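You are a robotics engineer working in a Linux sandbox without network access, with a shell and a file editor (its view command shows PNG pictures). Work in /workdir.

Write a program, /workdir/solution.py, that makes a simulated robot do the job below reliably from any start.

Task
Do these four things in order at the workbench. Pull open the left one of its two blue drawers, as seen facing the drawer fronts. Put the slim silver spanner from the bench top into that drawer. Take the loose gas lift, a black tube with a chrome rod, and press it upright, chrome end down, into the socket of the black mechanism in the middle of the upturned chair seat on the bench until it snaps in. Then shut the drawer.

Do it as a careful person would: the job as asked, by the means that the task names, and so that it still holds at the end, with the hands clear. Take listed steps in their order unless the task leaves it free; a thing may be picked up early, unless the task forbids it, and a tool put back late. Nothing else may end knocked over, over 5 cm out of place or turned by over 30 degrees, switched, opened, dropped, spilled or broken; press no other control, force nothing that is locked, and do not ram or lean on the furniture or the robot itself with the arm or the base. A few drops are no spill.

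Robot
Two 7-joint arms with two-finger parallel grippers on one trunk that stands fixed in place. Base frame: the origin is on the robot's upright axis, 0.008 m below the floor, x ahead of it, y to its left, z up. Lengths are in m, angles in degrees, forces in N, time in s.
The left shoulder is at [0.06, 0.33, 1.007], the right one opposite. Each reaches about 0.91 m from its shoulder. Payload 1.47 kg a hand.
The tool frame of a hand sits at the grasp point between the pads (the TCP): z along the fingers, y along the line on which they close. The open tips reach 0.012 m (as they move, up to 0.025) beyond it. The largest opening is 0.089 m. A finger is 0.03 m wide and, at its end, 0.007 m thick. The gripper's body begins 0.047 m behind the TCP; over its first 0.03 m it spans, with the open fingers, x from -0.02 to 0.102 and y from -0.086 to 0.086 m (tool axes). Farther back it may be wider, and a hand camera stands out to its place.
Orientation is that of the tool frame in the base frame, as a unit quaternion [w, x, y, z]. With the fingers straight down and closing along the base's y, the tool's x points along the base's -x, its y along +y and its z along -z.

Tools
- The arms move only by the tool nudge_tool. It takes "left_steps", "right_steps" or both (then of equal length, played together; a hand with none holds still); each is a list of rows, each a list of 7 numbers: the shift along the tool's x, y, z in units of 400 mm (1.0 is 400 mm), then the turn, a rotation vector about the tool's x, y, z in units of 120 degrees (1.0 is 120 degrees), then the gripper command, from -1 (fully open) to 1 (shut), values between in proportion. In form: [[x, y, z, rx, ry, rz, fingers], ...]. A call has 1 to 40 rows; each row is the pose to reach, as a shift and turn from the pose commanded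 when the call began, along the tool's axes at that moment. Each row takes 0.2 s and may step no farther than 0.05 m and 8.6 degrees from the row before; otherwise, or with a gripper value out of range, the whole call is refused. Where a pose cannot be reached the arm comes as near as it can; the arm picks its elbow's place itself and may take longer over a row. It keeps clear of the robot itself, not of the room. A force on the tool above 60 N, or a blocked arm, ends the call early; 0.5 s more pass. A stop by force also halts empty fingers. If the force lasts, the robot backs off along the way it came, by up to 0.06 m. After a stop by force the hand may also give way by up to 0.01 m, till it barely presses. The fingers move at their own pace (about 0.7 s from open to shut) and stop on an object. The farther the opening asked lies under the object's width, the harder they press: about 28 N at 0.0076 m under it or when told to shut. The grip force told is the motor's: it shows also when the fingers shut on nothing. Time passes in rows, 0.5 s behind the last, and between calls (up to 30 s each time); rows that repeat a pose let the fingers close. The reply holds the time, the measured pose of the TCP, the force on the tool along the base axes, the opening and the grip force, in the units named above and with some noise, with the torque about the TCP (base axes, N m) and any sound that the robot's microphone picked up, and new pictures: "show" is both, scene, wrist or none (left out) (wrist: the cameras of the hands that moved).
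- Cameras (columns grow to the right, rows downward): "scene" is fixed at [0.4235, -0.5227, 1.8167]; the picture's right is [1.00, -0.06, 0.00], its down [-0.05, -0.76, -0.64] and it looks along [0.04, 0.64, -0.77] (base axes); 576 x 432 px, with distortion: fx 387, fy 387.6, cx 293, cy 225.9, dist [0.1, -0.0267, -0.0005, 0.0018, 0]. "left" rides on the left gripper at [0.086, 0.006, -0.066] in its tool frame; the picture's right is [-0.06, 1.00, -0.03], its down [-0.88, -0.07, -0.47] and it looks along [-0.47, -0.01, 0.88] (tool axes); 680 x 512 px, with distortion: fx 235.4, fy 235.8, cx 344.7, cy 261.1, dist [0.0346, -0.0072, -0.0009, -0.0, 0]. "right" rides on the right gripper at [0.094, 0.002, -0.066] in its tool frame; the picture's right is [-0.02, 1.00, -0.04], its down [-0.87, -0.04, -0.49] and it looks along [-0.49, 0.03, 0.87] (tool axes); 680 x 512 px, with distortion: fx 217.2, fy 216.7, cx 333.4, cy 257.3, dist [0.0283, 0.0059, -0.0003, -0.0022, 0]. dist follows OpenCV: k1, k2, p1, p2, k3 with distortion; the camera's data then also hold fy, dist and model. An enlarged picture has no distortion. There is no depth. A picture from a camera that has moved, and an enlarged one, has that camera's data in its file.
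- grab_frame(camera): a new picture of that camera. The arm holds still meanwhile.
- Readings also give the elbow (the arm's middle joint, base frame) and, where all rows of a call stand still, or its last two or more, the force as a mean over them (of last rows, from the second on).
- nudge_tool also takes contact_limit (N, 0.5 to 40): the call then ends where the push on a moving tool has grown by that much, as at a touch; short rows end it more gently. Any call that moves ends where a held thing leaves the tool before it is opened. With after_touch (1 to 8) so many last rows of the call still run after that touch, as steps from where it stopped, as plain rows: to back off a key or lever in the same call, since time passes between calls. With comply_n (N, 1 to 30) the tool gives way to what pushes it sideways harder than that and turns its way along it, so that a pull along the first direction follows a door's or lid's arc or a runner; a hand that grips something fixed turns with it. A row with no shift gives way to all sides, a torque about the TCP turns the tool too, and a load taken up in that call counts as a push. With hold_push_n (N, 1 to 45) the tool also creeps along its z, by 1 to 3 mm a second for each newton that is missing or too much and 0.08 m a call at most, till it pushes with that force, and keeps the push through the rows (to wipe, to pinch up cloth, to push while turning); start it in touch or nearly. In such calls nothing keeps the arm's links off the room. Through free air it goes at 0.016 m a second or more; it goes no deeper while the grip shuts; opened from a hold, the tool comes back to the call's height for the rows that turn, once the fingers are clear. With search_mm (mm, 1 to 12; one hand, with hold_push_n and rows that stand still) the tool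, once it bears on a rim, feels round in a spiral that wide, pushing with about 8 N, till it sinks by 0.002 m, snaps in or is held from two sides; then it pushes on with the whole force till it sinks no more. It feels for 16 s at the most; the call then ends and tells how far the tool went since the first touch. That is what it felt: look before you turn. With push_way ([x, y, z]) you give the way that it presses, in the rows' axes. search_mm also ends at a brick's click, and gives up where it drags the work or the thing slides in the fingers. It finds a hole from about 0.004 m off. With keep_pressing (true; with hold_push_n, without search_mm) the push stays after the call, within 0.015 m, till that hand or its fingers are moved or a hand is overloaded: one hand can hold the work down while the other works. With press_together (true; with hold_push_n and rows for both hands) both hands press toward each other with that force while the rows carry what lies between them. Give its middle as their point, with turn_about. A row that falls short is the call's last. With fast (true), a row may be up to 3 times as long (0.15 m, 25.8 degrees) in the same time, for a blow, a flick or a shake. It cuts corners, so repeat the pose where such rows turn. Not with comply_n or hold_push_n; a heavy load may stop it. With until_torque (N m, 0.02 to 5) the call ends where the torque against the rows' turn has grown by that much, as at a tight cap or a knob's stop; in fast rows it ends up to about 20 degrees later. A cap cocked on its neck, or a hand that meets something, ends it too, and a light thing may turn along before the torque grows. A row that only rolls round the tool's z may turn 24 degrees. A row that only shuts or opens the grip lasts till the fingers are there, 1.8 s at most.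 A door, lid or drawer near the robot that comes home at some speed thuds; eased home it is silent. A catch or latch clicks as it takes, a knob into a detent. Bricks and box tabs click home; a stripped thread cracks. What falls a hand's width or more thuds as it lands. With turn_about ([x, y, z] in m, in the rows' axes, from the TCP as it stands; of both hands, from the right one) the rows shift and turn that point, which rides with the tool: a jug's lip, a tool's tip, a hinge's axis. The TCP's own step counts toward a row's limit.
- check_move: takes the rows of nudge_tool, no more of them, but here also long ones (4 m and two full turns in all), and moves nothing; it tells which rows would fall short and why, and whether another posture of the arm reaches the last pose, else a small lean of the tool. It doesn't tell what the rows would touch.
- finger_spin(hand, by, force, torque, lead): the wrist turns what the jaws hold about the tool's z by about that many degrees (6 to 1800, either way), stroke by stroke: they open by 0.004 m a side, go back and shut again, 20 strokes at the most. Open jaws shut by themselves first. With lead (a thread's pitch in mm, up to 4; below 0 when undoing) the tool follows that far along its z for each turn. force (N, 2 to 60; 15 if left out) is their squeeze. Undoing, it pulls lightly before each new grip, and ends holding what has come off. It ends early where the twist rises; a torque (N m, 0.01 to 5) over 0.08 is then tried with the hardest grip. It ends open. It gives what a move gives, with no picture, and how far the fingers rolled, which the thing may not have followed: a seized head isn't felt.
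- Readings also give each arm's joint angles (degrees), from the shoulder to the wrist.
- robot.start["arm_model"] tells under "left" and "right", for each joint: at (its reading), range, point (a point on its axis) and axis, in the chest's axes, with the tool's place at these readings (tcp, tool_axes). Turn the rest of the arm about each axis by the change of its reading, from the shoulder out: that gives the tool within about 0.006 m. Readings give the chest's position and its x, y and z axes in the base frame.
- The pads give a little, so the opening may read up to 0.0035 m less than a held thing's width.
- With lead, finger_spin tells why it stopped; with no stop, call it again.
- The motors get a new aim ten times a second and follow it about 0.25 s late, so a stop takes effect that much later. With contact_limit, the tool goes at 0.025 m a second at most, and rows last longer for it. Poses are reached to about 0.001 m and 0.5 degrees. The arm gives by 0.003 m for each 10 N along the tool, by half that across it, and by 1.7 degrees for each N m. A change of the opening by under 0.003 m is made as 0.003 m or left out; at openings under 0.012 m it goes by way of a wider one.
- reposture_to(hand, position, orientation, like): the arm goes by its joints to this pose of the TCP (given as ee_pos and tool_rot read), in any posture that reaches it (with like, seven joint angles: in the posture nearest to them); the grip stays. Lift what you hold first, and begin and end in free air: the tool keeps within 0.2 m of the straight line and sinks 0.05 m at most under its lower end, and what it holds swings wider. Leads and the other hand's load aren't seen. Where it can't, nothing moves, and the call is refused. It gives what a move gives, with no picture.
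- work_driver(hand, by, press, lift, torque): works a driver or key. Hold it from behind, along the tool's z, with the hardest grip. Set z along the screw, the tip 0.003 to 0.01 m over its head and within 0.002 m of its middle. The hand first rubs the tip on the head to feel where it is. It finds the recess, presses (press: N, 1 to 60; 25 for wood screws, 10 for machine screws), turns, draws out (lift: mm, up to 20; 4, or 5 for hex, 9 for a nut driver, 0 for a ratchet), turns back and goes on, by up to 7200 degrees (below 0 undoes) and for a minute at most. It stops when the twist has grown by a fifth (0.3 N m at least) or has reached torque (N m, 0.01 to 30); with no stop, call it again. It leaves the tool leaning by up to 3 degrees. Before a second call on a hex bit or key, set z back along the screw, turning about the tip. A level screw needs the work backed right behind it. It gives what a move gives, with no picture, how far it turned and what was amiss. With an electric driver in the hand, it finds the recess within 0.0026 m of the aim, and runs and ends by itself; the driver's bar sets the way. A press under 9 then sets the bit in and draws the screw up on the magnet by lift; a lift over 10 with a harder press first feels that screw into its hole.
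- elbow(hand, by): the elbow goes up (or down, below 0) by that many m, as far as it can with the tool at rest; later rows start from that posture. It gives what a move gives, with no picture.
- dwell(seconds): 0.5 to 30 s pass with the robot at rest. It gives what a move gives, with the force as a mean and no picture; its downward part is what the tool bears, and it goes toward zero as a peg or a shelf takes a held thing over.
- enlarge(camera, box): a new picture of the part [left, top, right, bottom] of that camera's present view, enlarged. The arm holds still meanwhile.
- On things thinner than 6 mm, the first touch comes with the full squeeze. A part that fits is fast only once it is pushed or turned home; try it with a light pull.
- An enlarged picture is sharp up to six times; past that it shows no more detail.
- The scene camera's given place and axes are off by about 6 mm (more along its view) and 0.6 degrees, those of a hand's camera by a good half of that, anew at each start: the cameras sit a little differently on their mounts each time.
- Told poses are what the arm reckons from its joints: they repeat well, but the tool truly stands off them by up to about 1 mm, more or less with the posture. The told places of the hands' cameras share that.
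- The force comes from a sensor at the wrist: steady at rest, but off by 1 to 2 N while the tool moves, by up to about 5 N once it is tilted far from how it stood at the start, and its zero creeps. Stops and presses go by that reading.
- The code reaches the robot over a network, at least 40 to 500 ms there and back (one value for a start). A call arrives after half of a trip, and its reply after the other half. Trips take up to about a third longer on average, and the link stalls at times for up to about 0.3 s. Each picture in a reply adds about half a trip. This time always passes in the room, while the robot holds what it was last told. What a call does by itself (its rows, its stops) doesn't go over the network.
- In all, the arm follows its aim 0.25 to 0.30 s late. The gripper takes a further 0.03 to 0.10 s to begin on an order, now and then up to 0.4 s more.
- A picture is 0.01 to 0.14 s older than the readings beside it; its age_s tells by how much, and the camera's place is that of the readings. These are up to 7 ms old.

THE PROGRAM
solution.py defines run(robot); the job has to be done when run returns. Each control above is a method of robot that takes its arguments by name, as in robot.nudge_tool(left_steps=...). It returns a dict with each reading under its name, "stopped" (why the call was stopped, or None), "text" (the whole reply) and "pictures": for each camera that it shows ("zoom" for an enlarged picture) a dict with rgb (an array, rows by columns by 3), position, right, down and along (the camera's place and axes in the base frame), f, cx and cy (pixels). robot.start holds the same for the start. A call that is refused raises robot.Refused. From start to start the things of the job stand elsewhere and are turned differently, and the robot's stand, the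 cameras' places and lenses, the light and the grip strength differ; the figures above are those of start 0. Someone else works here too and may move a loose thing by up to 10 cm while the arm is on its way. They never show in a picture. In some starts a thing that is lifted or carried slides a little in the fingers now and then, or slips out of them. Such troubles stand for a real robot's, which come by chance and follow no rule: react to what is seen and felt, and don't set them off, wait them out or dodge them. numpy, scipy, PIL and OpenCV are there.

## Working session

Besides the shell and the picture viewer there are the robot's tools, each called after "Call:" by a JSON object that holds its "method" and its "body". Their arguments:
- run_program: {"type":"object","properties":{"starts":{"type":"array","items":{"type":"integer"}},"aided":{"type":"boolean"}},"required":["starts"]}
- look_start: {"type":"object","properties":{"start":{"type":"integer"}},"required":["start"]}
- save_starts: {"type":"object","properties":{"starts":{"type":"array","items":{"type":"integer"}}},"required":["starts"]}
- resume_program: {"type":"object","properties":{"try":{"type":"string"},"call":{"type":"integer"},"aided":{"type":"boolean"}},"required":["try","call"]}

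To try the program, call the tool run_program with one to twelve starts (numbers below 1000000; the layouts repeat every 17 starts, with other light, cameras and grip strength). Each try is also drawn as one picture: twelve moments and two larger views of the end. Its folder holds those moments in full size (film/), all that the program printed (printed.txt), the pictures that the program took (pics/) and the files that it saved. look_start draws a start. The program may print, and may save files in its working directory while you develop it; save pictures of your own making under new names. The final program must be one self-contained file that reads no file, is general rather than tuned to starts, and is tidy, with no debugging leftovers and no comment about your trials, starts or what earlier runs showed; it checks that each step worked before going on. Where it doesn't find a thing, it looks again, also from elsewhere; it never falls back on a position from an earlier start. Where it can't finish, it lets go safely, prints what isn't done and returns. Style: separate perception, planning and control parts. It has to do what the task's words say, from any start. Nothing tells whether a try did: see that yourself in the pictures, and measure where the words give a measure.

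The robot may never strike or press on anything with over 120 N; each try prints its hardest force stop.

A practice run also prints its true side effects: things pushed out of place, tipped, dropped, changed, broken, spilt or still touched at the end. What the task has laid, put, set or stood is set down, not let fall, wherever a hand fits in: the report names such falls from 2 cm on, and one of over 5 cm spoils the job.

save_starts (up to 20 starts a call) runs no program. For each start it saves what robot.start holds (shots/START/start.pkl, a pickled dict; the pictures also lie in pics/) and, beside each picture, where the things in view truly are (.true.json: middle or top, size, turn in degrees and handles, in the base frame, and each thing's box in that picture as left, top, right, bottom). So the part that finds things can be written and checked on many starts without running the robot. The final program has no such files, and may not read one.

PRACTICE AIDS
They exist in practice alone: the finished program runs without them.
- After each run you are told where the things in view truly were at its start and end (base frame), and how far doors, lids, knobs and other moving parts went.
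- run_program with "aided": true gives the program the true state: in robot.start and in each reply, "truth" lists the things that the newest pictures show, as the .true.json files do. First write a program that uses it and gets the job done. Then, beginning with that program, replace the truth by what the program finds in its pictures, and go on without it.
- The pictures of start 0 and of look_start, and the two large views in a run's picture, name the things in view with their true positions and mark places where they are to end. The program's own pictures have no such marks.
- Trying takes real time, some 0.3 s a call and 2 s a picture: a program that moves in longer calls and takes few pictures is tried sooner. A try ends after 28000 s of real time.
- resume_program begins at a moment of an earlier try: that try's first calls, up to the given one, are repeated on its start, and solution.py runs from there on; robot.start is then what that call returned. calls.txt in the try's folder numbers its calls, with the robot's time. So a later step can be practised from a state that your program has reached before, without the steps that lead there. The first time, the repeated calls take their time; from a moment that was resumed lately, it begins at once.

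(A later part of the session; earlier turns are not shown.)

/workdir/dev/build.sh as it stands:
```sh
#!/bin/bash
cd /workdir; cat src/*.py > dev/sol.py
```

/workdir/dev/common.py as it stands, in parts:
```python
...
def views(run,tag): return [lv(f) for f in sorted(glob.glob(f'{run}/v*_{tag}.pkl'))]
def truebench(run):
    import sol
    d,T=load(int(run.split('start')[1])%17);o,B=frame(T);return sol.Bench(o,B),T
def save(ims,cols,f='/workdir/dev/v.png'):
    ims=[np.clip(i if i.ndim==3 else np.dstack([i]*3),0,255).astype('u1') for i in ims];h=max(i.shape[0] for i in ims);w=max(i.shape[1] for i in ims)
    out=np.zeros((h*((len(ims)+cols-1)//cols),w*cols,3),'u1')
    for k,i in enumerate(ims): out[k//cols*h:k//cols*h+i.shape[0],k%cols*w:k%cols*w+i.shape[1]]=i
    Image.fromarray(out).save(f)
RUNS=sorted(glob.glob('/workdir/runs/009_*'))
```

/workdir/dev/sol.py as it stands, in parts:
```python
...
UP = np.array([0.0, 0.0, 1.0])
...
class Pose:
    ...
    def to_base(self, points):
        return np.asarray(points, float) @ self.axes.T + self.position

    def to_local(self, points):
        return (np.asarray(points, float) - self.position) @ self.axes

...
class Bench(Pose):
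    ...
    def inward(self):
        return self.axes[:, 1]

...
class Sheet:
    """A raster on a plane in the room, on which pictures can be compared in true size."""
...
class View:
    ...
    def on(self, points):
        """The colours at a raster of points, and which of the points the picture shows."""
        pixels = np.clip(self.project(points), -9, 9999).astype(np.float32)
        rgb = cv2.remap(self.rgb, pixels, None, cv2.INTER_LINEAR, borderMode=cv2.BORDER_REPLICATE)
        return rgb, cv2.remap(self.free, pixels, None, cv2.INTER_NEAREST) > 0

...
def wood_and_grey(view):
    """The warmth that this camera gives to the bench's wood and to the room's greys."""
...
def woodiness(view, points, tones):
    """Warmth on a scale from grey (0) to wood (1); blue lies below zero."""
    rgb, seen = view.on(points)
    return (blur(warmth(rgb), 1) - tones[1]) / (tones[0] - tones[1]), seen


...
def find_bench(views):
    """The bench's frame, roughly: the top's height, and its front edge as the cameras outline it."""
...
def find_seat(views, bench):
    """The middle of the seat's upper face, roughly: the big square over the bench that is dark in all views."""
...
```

```bash
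cd /workdir && bash dev/build.sh && cat > dev/m.py <<'E'
import sys
from common import *
import sol
tag=sys.argv[1];k=int(sys.argv[2]) if len(sys.argv)>2 else 0;sc=float(sys.argv[3]) if len(sys.argv)>3 else .6
ims=[]
for r in RUNS:
    v=views(r,tag)
    if len(v)>k:
        im=cv2.resize(v[k].rgb,None,fx=sc*680/v[k].rgb.shape[1],fy=sc*680/v[k].rgb.shape[1],interpolation=cv2.INTER_AREA);cv2.putText(im,r.split('start')[1],(5,20),0,.7,(255,0,0),2);ims.append(im)
save(ims,4)
E
cd dev && python m.py top 0 .7; cat ../runs/009_start21/log.txt | cut -c1-220; ls ../runs/009_start21
```

```text
   view v001_l_start.pkl
   view v002_r_start.pkl
4.1 travel r rep [0.4341, -0.3961, 1.1681] F [0.0, 0.5, -0.3] T [-0.07, -0.01, -0.03] w 0.0888 q [-8, -33, -1, 120, -1, 72, 1]  
7.8 travel l rep [0.4345, 0.3957, 1.168] F [-0.3, 0.3, 0.1] T [-0.04, -0.03, -0.03] w 0.0888 q [-8, -33, -1, 120, -1, 72, 1]  
10.4 travel r rep [0.4581, -0.0245, 0.8841] F [-0.2, 0.6, -0.3] T [-0.05, -0.04, -0.03] w 0.0888 q [-48, 16, 75, 142, -62, 2, -54]  
   view v003_r_h1.pkl
12.8  r nud [0.54, -0.0543, 0.7004] F [0.0, 0.9, 0.0] T [-0.07, 0.0, -0.05] w 0.0888 q [-35, 67, 53, 116, -154, 17, -1]  
   view v004_r_h2.pkl
14.8  r nud [0.5877, 0.0397, 0.6746] F [0.2, 0.5, -0.7] T [0.0, -0.02, -0.01] w 0.0339 q [-15, 74, 49, 96, -143, 17, -6]  
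17.9  r nud [0.6086, 0.0629, 0.6424] F [0.0, 0.6, -0.6] T [-0.02, -0.03, -0.04] w 0.0339 q [-9, 81, 47, 85, -140, 14, -10]  
19.1 grip r nud [0.6096, 0.0635, 0.6422] F [2.0, 2.9, -0.9] T [0.22, 0.01, -0.08] w 0.0117 q [-9, 81, 47, 84, -140, 14, -10]  
0.26 every row is in reach
26.7  r nud [0.4374, -0.1207, 0.6423] F [12.6, 14.0, -0.7] T [0.2, -0.07, -0.26] w 0.0117 q [-52, 74, 50, 135, -176, 27, 3]  
pulled 0.26 [-0.0007  0.2522 -0.0001]
28.2 grip r nud [0.4373, -0.1206, 0.6423] F [-0.1, 0.8, -0.5] T [-0.04, -0.04, -0.06] w 0.0345 q [-52, 74, 50, 135, -176, 27, 3]  
29.3  r nud [0.4107, -0.1466, 0.6702] F [0.3, 0.8, -0.6] T [-0.04, 0.0, -0.02] w 0.0345 q [-63, 71, 52, 143, -174, 26, -4]  
30.9  r nud [0.4319, -0.125, 0.7903] F [0.2, 0.2, -0.3] T [-0.01, 0.01, 0.0] w 0.0345 q [-58, 37, 67, 144, -127, 9, -14]  
33.6  r nud [0.5436, -0.0076, 0.8682] F [-0.1, 0.4, -0.4] T [-0.04, -0.02, -0.01] w 0.0888 q [-29, 39, 67, 116, -53, 37, -70]  
37.0  r nud [0.5021, -0.0499, 0.9082] F [-0.1, 1.0, -0.4] T [-0.13, -0.02, -0.04] w 0.0888 q [-38, 15, 71, 125, -18, 36, -3]  
   view v005_r_tub.pkl
39.5 travel r rep [0.435, -0.3971, 1.1689] F [0.1, 0.4, -0.4] T [-0.07, 0.0, -0.02] w 0.0888 q [-8, -33, -2, 120, -1, 72, 1]  
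42.0 travel l rep [0.4031, 0.6938, 1.2976] F [0.1, 0.3, 0.0] T [-0.03, -0.01, -0.05] w 0.0888 q [-25, -28, -20, 114, 5, 39, -18]  
   view v006_l_seat0.pkl
   view v007_l_seat0.pkl
45.1 travel l rep [0.5599, 0.3465, 1.2977] F [0.0, 0.5, -0.1] T [-0.04, -0.03, -0.07] w 0.0888 q [-4, -26, 6, 113, -22, 42, 30]  
   view v008_l_seat1.pkl
   view v009_l_seat1.pkl
49.3  l nud [0.6986, 0.6358, 1.157] F [-0.3, 0.8, -1.0] T [0.02, -0.14, -0.12] w 0.0888 q [-21, 12, -5, 106, 5, -3, -4]  
   view v010_l_sock0.pkl
   view v011_l_sock0.pkl
51.8  l nud [0.7525, 0.6644, 1.146] F [0.3, 0.3, 0.1] T [-0.02, 0.01, -0.05] w 0.0888 q [-28, 28, 4, 96, 3, -23, -4]  
   view v012_l_sock1.pkl
   view v013_l_sock1.pkl
55.5  l nud [0.4999, 0.544, 1.1656] F [-0.2, 0.4, 0.0] T [-0.05, -0.03, -0.07] w 0.0888 q [-27, -28, 1, 131, 2, 32, -2]  
57.9 travel l rep [0.6013, 0.2379, 1.0486] F [0.1, 0.3, 0.3] T [-0.04, 0.02, -0.03] w 0.0888 q [4, -4, 5, 117, 1, 42, -1]  
   view v014_l_top.pkl
60.0  l nud [0.708, 0.2749, 0.8848] F [0.9, -0.5, 1.1] T [0.07, 0.11, -0.02] w 0.0888 q [2, 40, 5, 73, -4, 66, -36]  
   view v015_l_lift.pkl
64.1  l nud [0.7206, 0.1087, 0.859] F [-0.1, 0.3, -0.1] T [-0.05, -0.01, 0.0] w 0.0888 q [22, 56, -7, 50, 6, 74, 52]  
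   view v016_l_span.pkl
calls.txt
film
film.png
log.txt
pics
printed.txt
solution.py
v001_l_start.pkl
v002_r_start.pkl
v003_r_h1.pkl
v004_r_h2.pkl
v005_r_tub.pkl
v006_l_seat0.pkl
v007_l_seat0.pkl
v008_l_seat1.pkl
v009_l_seat1.pkl
v010_l_sock0.pkl
v011_l_sock0.pkl
v012_l_sock1.pkl
v013_l_sock1.pkl
v014_l_top.pkl
v015_l_lift.pkl
v016_l_span.pkl
```

View /workdir/dev/v.png

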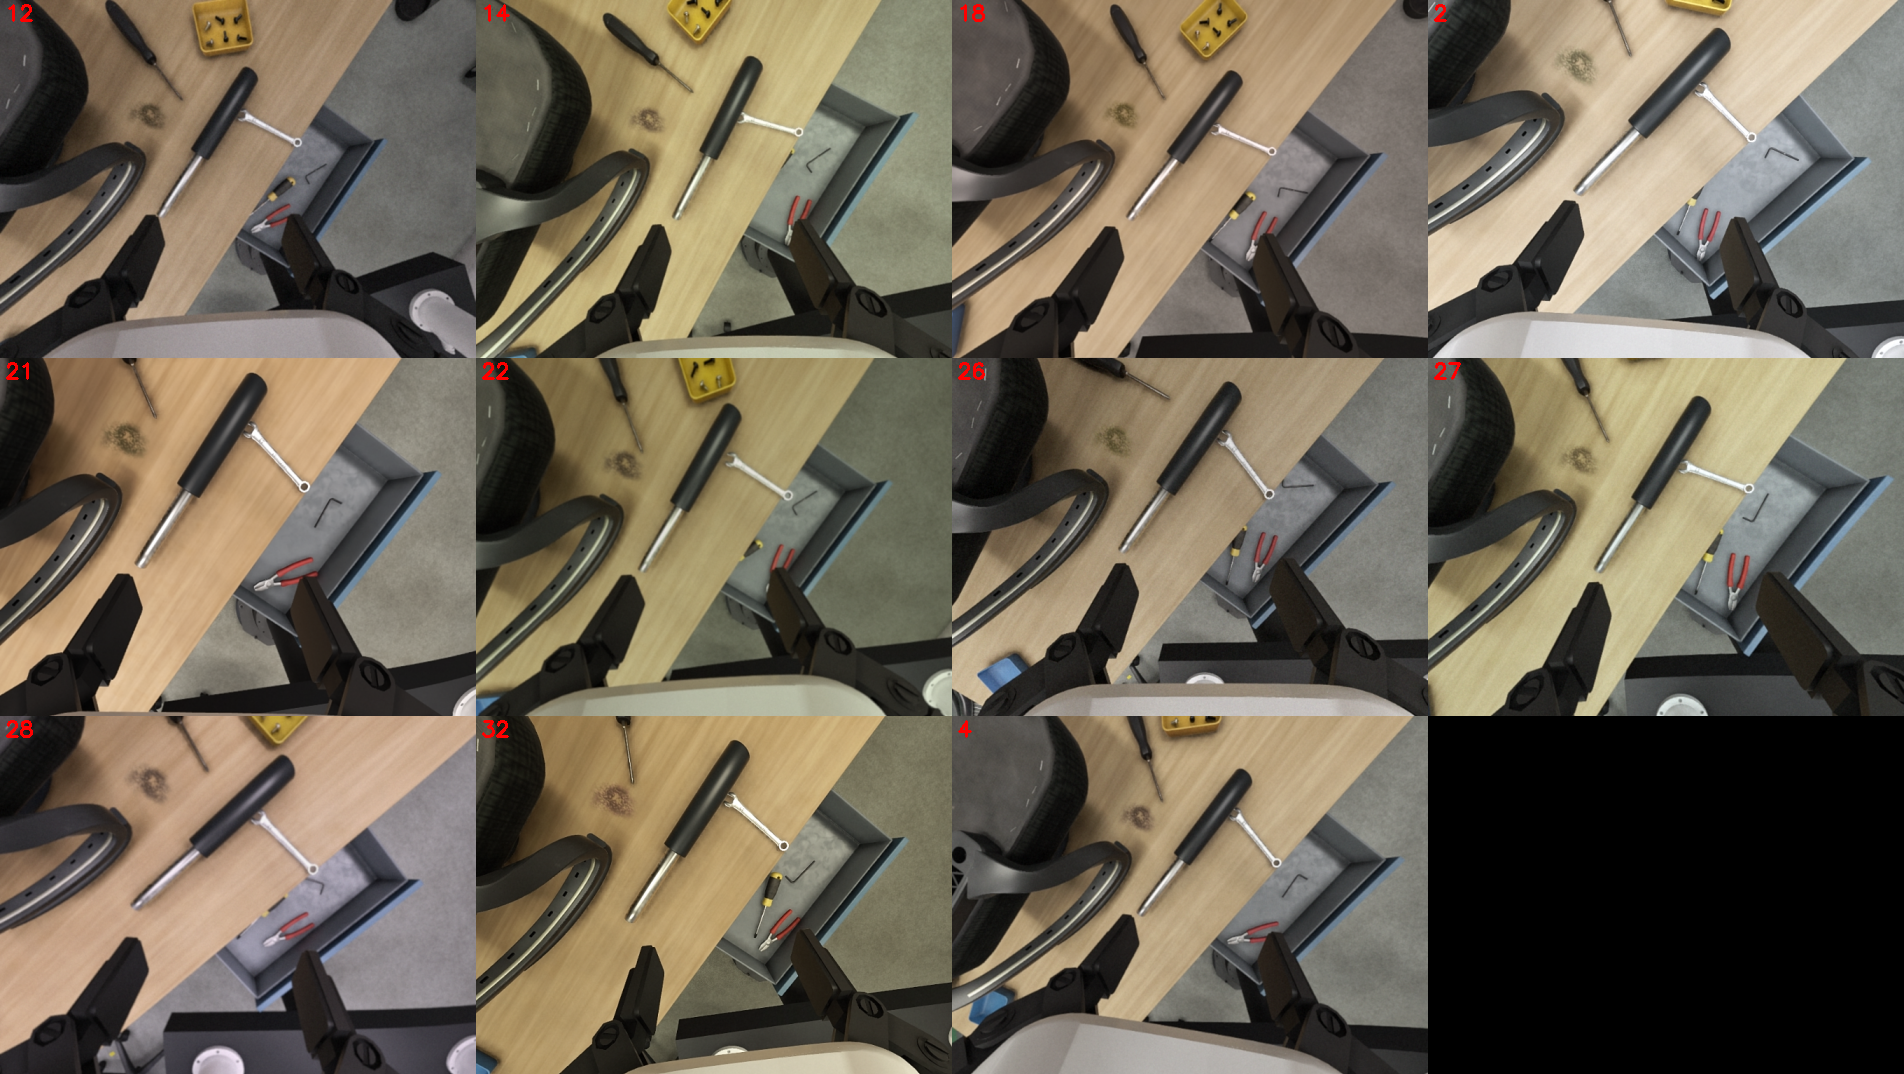

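View /workdir/start0/pics/000_scene.png

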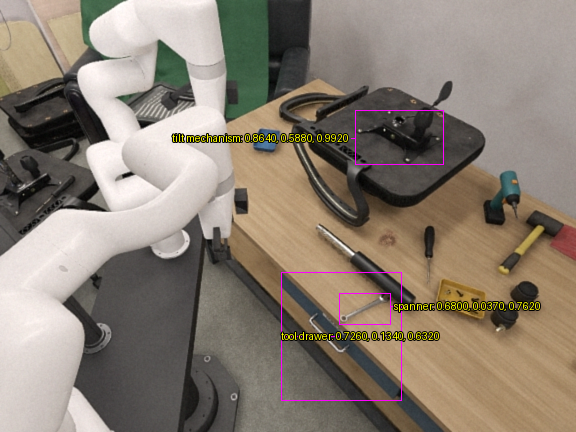

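```bash
cd /workdir/dev && python m.py h1 0 .7 && cp v.png m0.png && python m.py h2 0 .7
```

```text
(no output)
```

View /workdir/dev/m0.png

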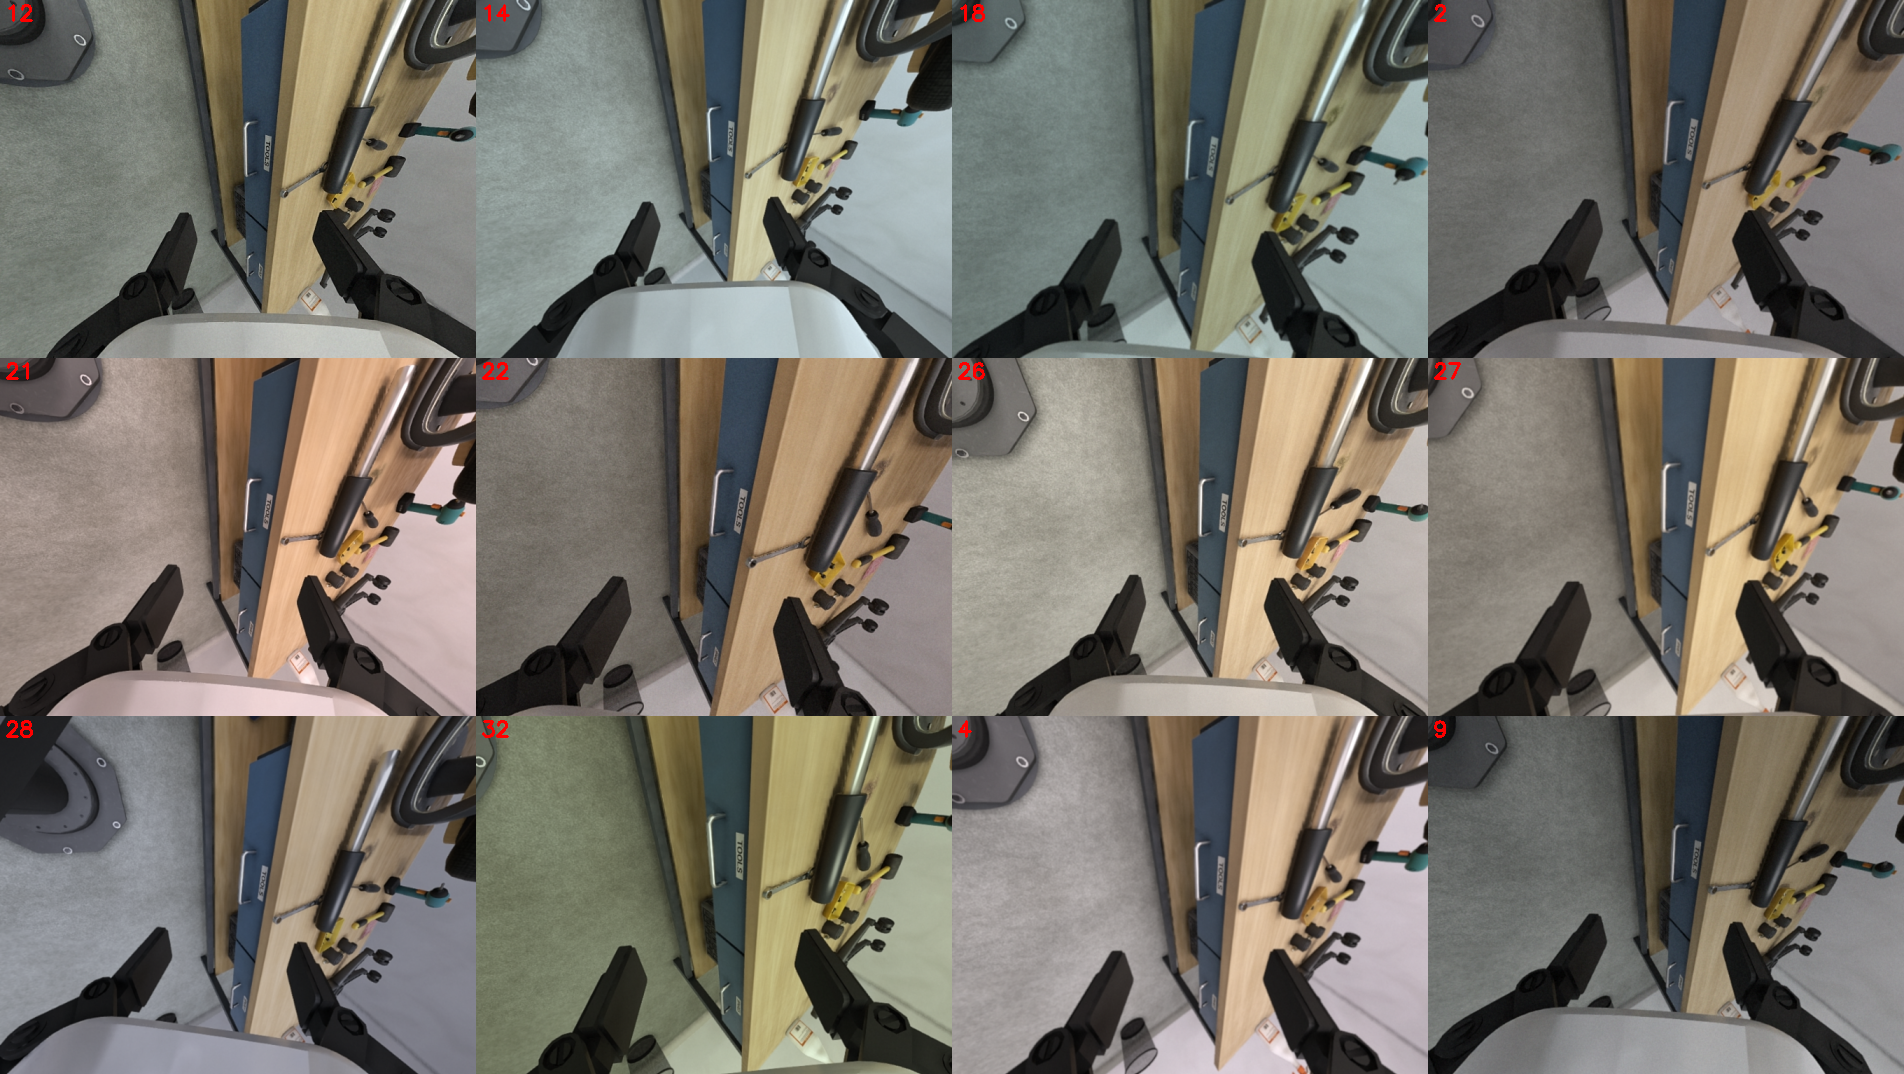

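View /workdir/dev/v.png

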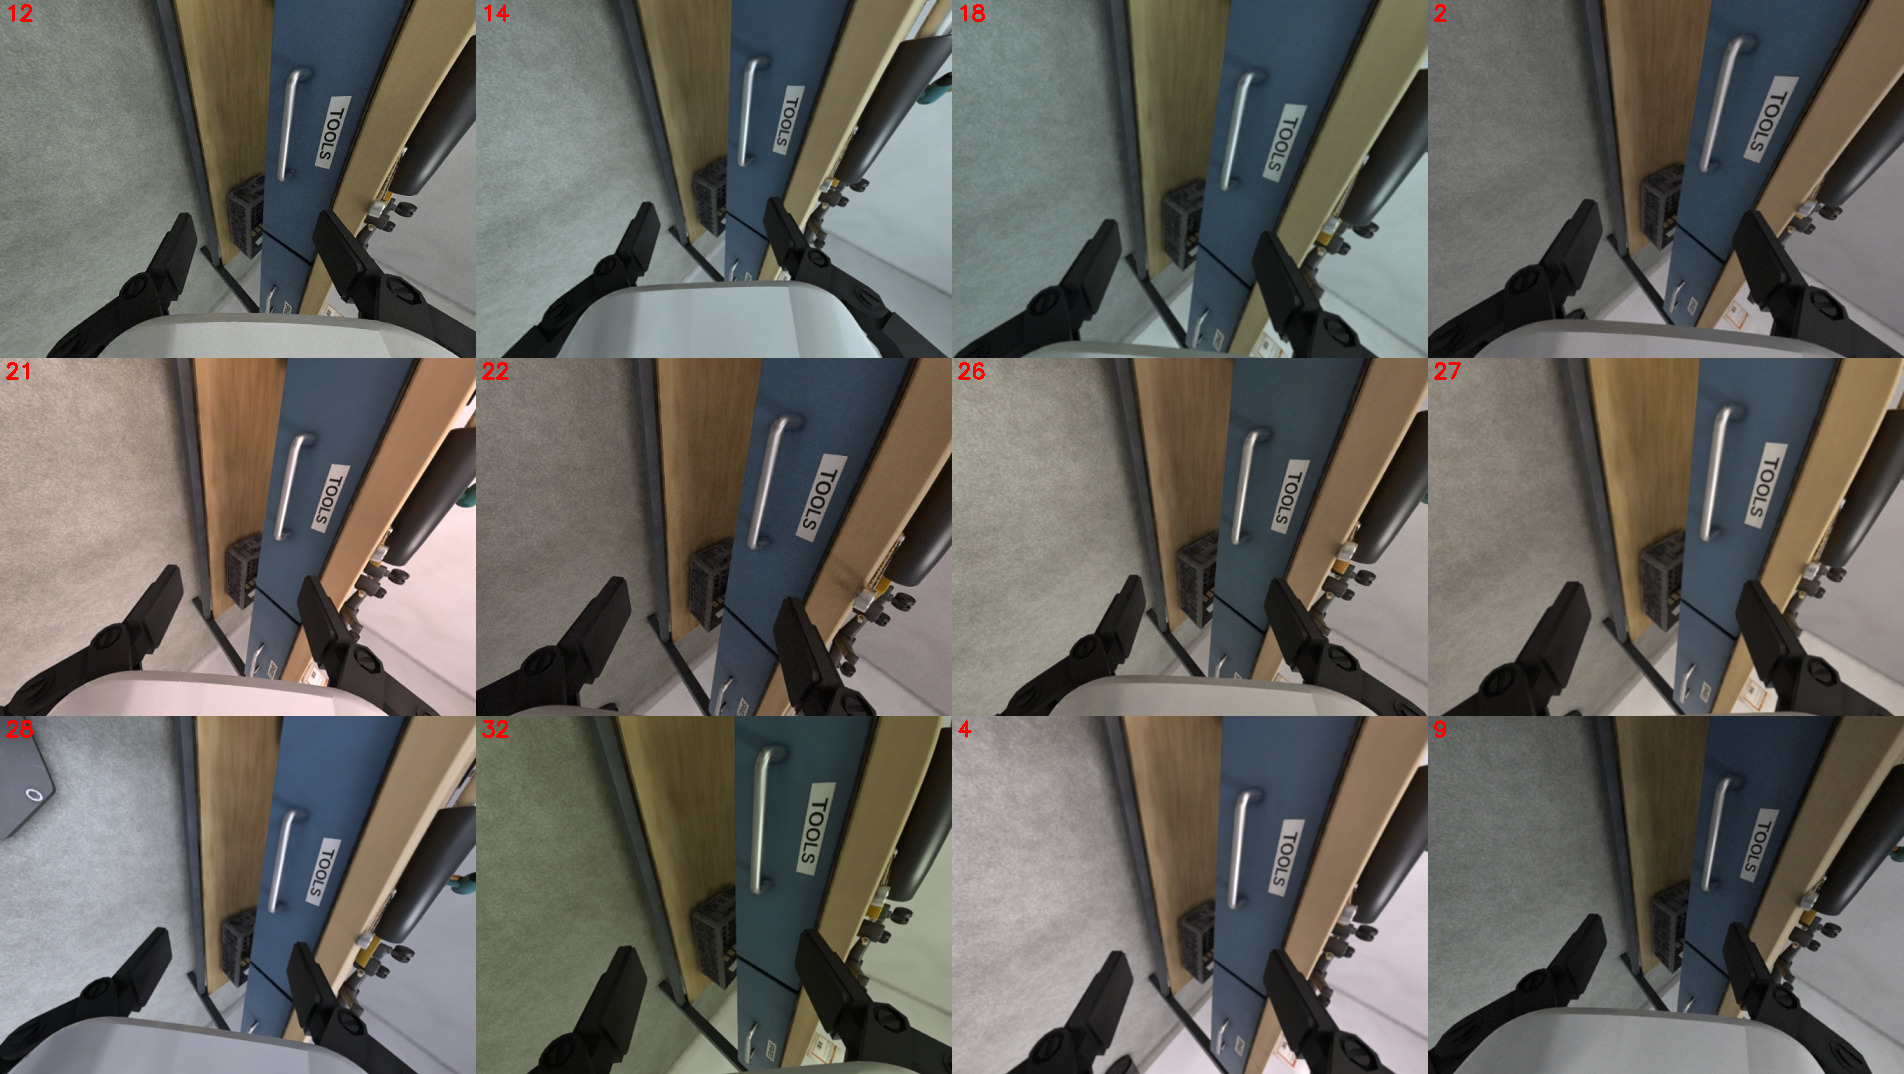

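```bash
cd /workdir/dev && cat > t3.py <<'E'
from common import *
from sol import *
import time
ims=[]
for r in RUNS:
    b,T=truebench(r)
    for tag in('h1','h2'):
        v=views(r,tag)[0]
        sh=Sheet(b.to_base([0,0,-.11]),b.right,-UP,(-.16,.16),(-.08,.06),.0014)
        rgb,seen=v.on(sh.points);w,_=woodiness(v,sh.points,wood_and_grey(v))
        ims+=[rgb,(w+2)*85]
    if not views(r,'top'):continue
    out=[]
    for tags in(('tub','top'),('tub','top','h1'),('top','span'),('tub','top','span')):
        vs=[views(r,t)[0] for t in tags];t=time.time();B=find_bench(vs)
        out.append('z%5.1f n%5.1f y%5.1f'%((B.top-b.top)*1e3,-B.to_local(b.position)[1]*1e3,np.degrees(np.arcsin(B.inward@b.right))) if B else None)
    print(r[-8:],out,round(time.time()-t,1))
save(ims,8)
E
OMP_NUM_THREADS=1 python t3.py
```

```text
_start12 ['z-10.0 n 22.4 y -0.1', 'z -5.0 n  9.2 y  0.5', 'z-10.0 n 21.0 y  0.1', 'z-10.0 n 17.8 y -0.3'] 1.3
_start14 ['z-194.0 n-35.0 y -0.3', 'z  1.0 n 10.0 y  0.1', 'z  1.0 n 25.0 y  0.1', 'z -9.0 n 17.5 y  0.3'] 1.3
_start18 ['z-190.0 n-33.1 y -0.3', 'z  0.0 n  4.9 y  0.3', 'z  0.0 n 23.9 y -0.3', 'z-10.0 n 15.2 y  0.1'] 1.2
9_start2 ['z-100.0 n -3.4 y  0.2', 'z  0.0 n  6.9 y  2.8', 'z -5.0 n 23.6 y  0.2', 'z -5.0 n 21.7 y -0.0'] 1.2
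_start21 ['z-18.0 n 15.9 y -0.0', 'z -3.0 n  9.6 y  1.8', 'z -3.0 n 23.3 y -0.2', 'z -8.0 n 18.9 y -0.0'] 1.2
_start22 ['z-84.0 n -0.7 y -0.2', 'z-194.0 n-38.0 y  0.0', 'z -4.0 n 20.6 y  0.2', 'z -4.0 n 19.0 y  0.0'] 1.2
_start26 ['z-19.0 n 20.0 y -0.0', 'z -4.0 n 10.1 y  1.8', 'z -9.0 n 21.9 y  0.2', 'z-14.0 n 15.9 y  0.2'] 1.3
_start27 ['z-91.0 n -2.5 y  0.1', 'z -1.0 n  9.1 y  1.9', 'z -6.0 n 23.4 y  0.3', 'z -6.0 n 22.5 y -0.1'] 1.1
_start28 ['z-11.0 n 20.7 y -0.5', 'z -1.0 n  8.0 y -0.3', 'z -6.0 n 22.3 y -0.1', 'z -6.0 n 20.0 y -0.3'] 1.1
_start32 ['z-198.0 n-37.2 y -0.2', 'z -3.0 n  1.6 y  2.8', 'z -8.0 n 22.8 y -0.2', 'z -8.0 n 20.8 y -0.4'] 1.1
9_start4 ['z-13.0 n 18.8 y -0.4', 'z -3.0 n  9.6 y  1.8', 'z -8.0 n 20.2 y -0.6', 'z -8.0 n 17.2 y -0.6'] 1.2
```

View /workdir/dev/v.png

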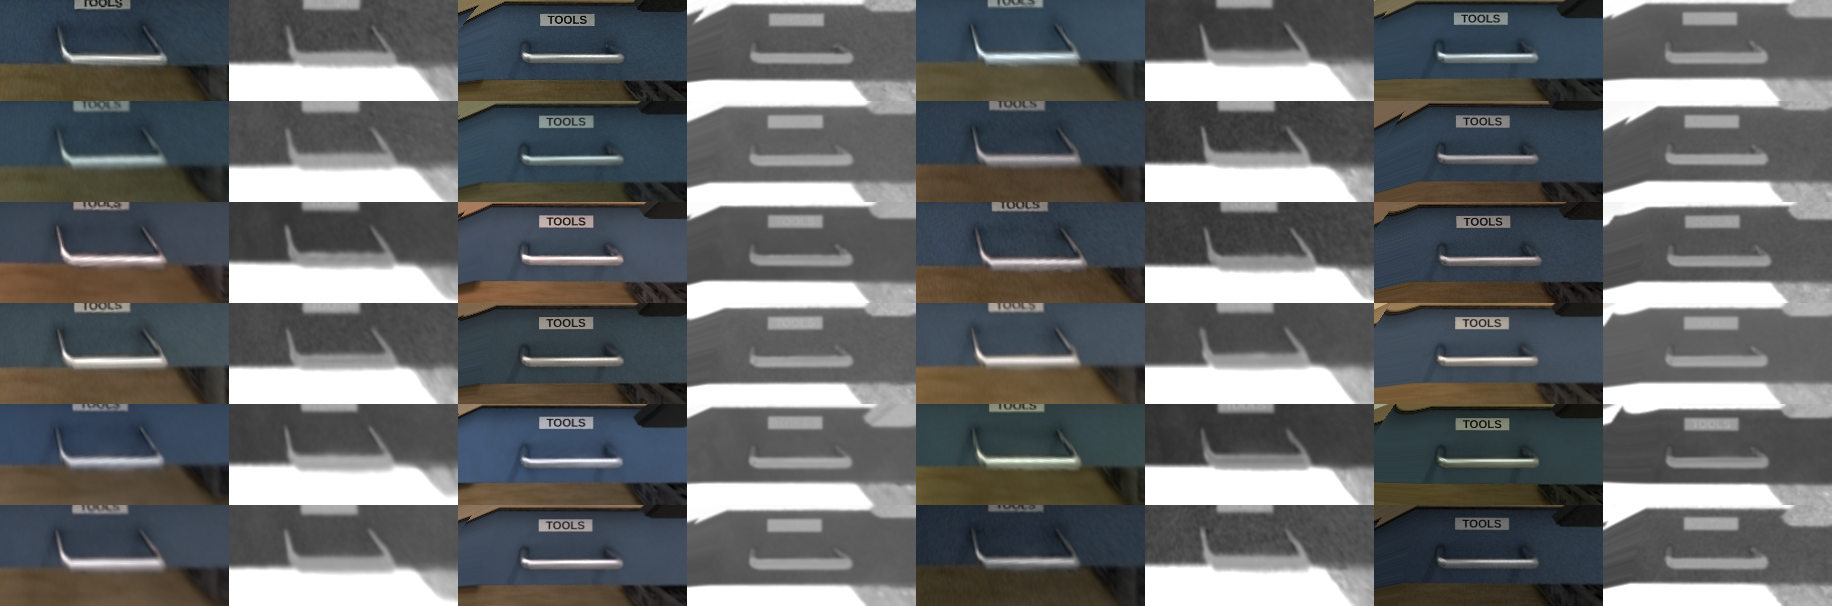

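```bash
cd /workdir/dev && cat > t4.py <<'E'
from common import *
from sol import *
import time
ims=[]
for r in RUNS:
    b,T=truebench(r)
    if not views(r,'top'):continue
    vs=[views(r,t)[0] for t in('seat0','seat1')]
    s=find_seat(vs,b);s1=find_seat(vs[:1],b)
    print(r[-8:],None if s is None else b.to_local(s),None if s1 is None else b.to_local(s1),[b.to_local(v.position) for v in vs])
    if r[-2:] in('12','22','32'):
        for t in('seat0','seat1','sock0','sock1'):
            for v in views(r,t): ims.append(cv2.resize(v.rgb,(460,346),interpolation=cv2.INTER_AREA))
print(views(r,'seat0')[1].rgb.shape)
save(ims[:16],4)
E
OMP_NUM_THREADS=1 python t4.py
```

```text
_start12 [-0.28  0.6   0.2 ] [-0.29  0.6   0.2 ] [array([-0.6196,  0.3071,  0.659 ]), array([-0.2686,  0.1617,  0.6591])]
_start14 [-0.28  0.6   0.2 ] [-0.3   0.59  0.22] [array([-0.6215,  0.3291,  0.6634]), array([-0.2672,  0.1825,  0.6644])]
_start18 [-0.29  0.6   0.2 ] [-0.29  0.6   0.2 ] [array([-0.5518,  0.3051,  0.6589]), array([-0.2001,  0.1579,  0.659 ])]
9_start2 [-0.28  0.6   0.2 ] [-0.29  0.58  0.22] [array([-0.5294,  0.2658,  0.6616]), array([-0.1756,  0.1203,  0.6623])]
_start21 [-0.29  0.6   0.2 ] [-0.29  0.6   0.2 ] [array([-0.5784,  0.3135,  0.6585]), array([-0.2269,  0.1668,  0.6582])]
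_start22 [-0.28  0.6   0.2 ] [-0.28  0.61  0.2 ] [array([-0.5423,  0.3194,  0.6561]), array([-0.1895,  0.1734,  0.6567])]
_start26 [-0.28  0.59  0.22] [-0.28  0.59  0.22] [array([-0.4921,  0.2899,  0.6503]), array([-0.1391,  0.1432,  0.6507])]
_start27 [-0.29  0.61  0.2 ] [-0.29  0.61  0.2 ] [array([-0.4716,  0.341 ,  0.6527]), array([-0.1189,  0.1969,  0.6521])]
_start28 [-0.29  0.61  0.2 ] [-0.28  0.6   0.2 ] [array([-0.4103,  0.2931,  0.6584]), array([-0.0568,  0.1456,  0.6583])]
_start32 [-0.28  0.6   0.2 ] [-0.28  0.59  0.22] [array([-0.4848,  0.2982,  0.6714]), array([-0.1311,  0.1534,  0.6718])]
9_start4 [-0.28  0.6   0.2 ] [-0.29  0.58  0.22] [array([-0.58  ,  0.3116,  0.6531]), array([-0.2295,  0.1633,  0.6539])]Traceback (most recent call last):
  File "/workdir/dev/t4.py", line 14, in <module>
    print(views(r,'seat0')[1].rgb.shape)
          ~~~~~~~~~~~~~~~~^^^
IndexError: list index out of range
```

View /workdir/dev/v.png

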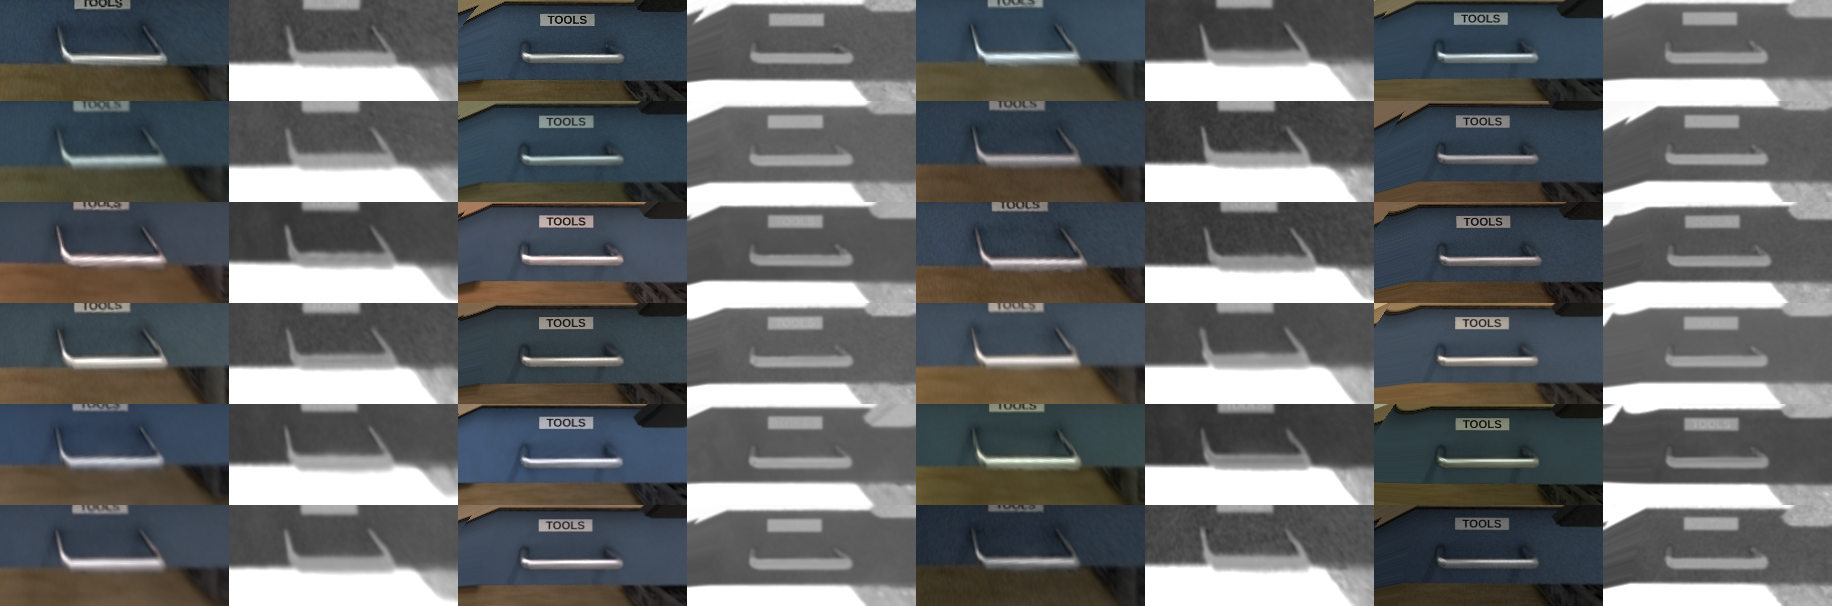

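```bash
cd /workdir/dev && sed -i '/^print(views/d; /s=find_seat/d; /print(r\[/d' t4.py && OMP_NUM_THREADS=1 python t4.py
```

```text
(no output)
```

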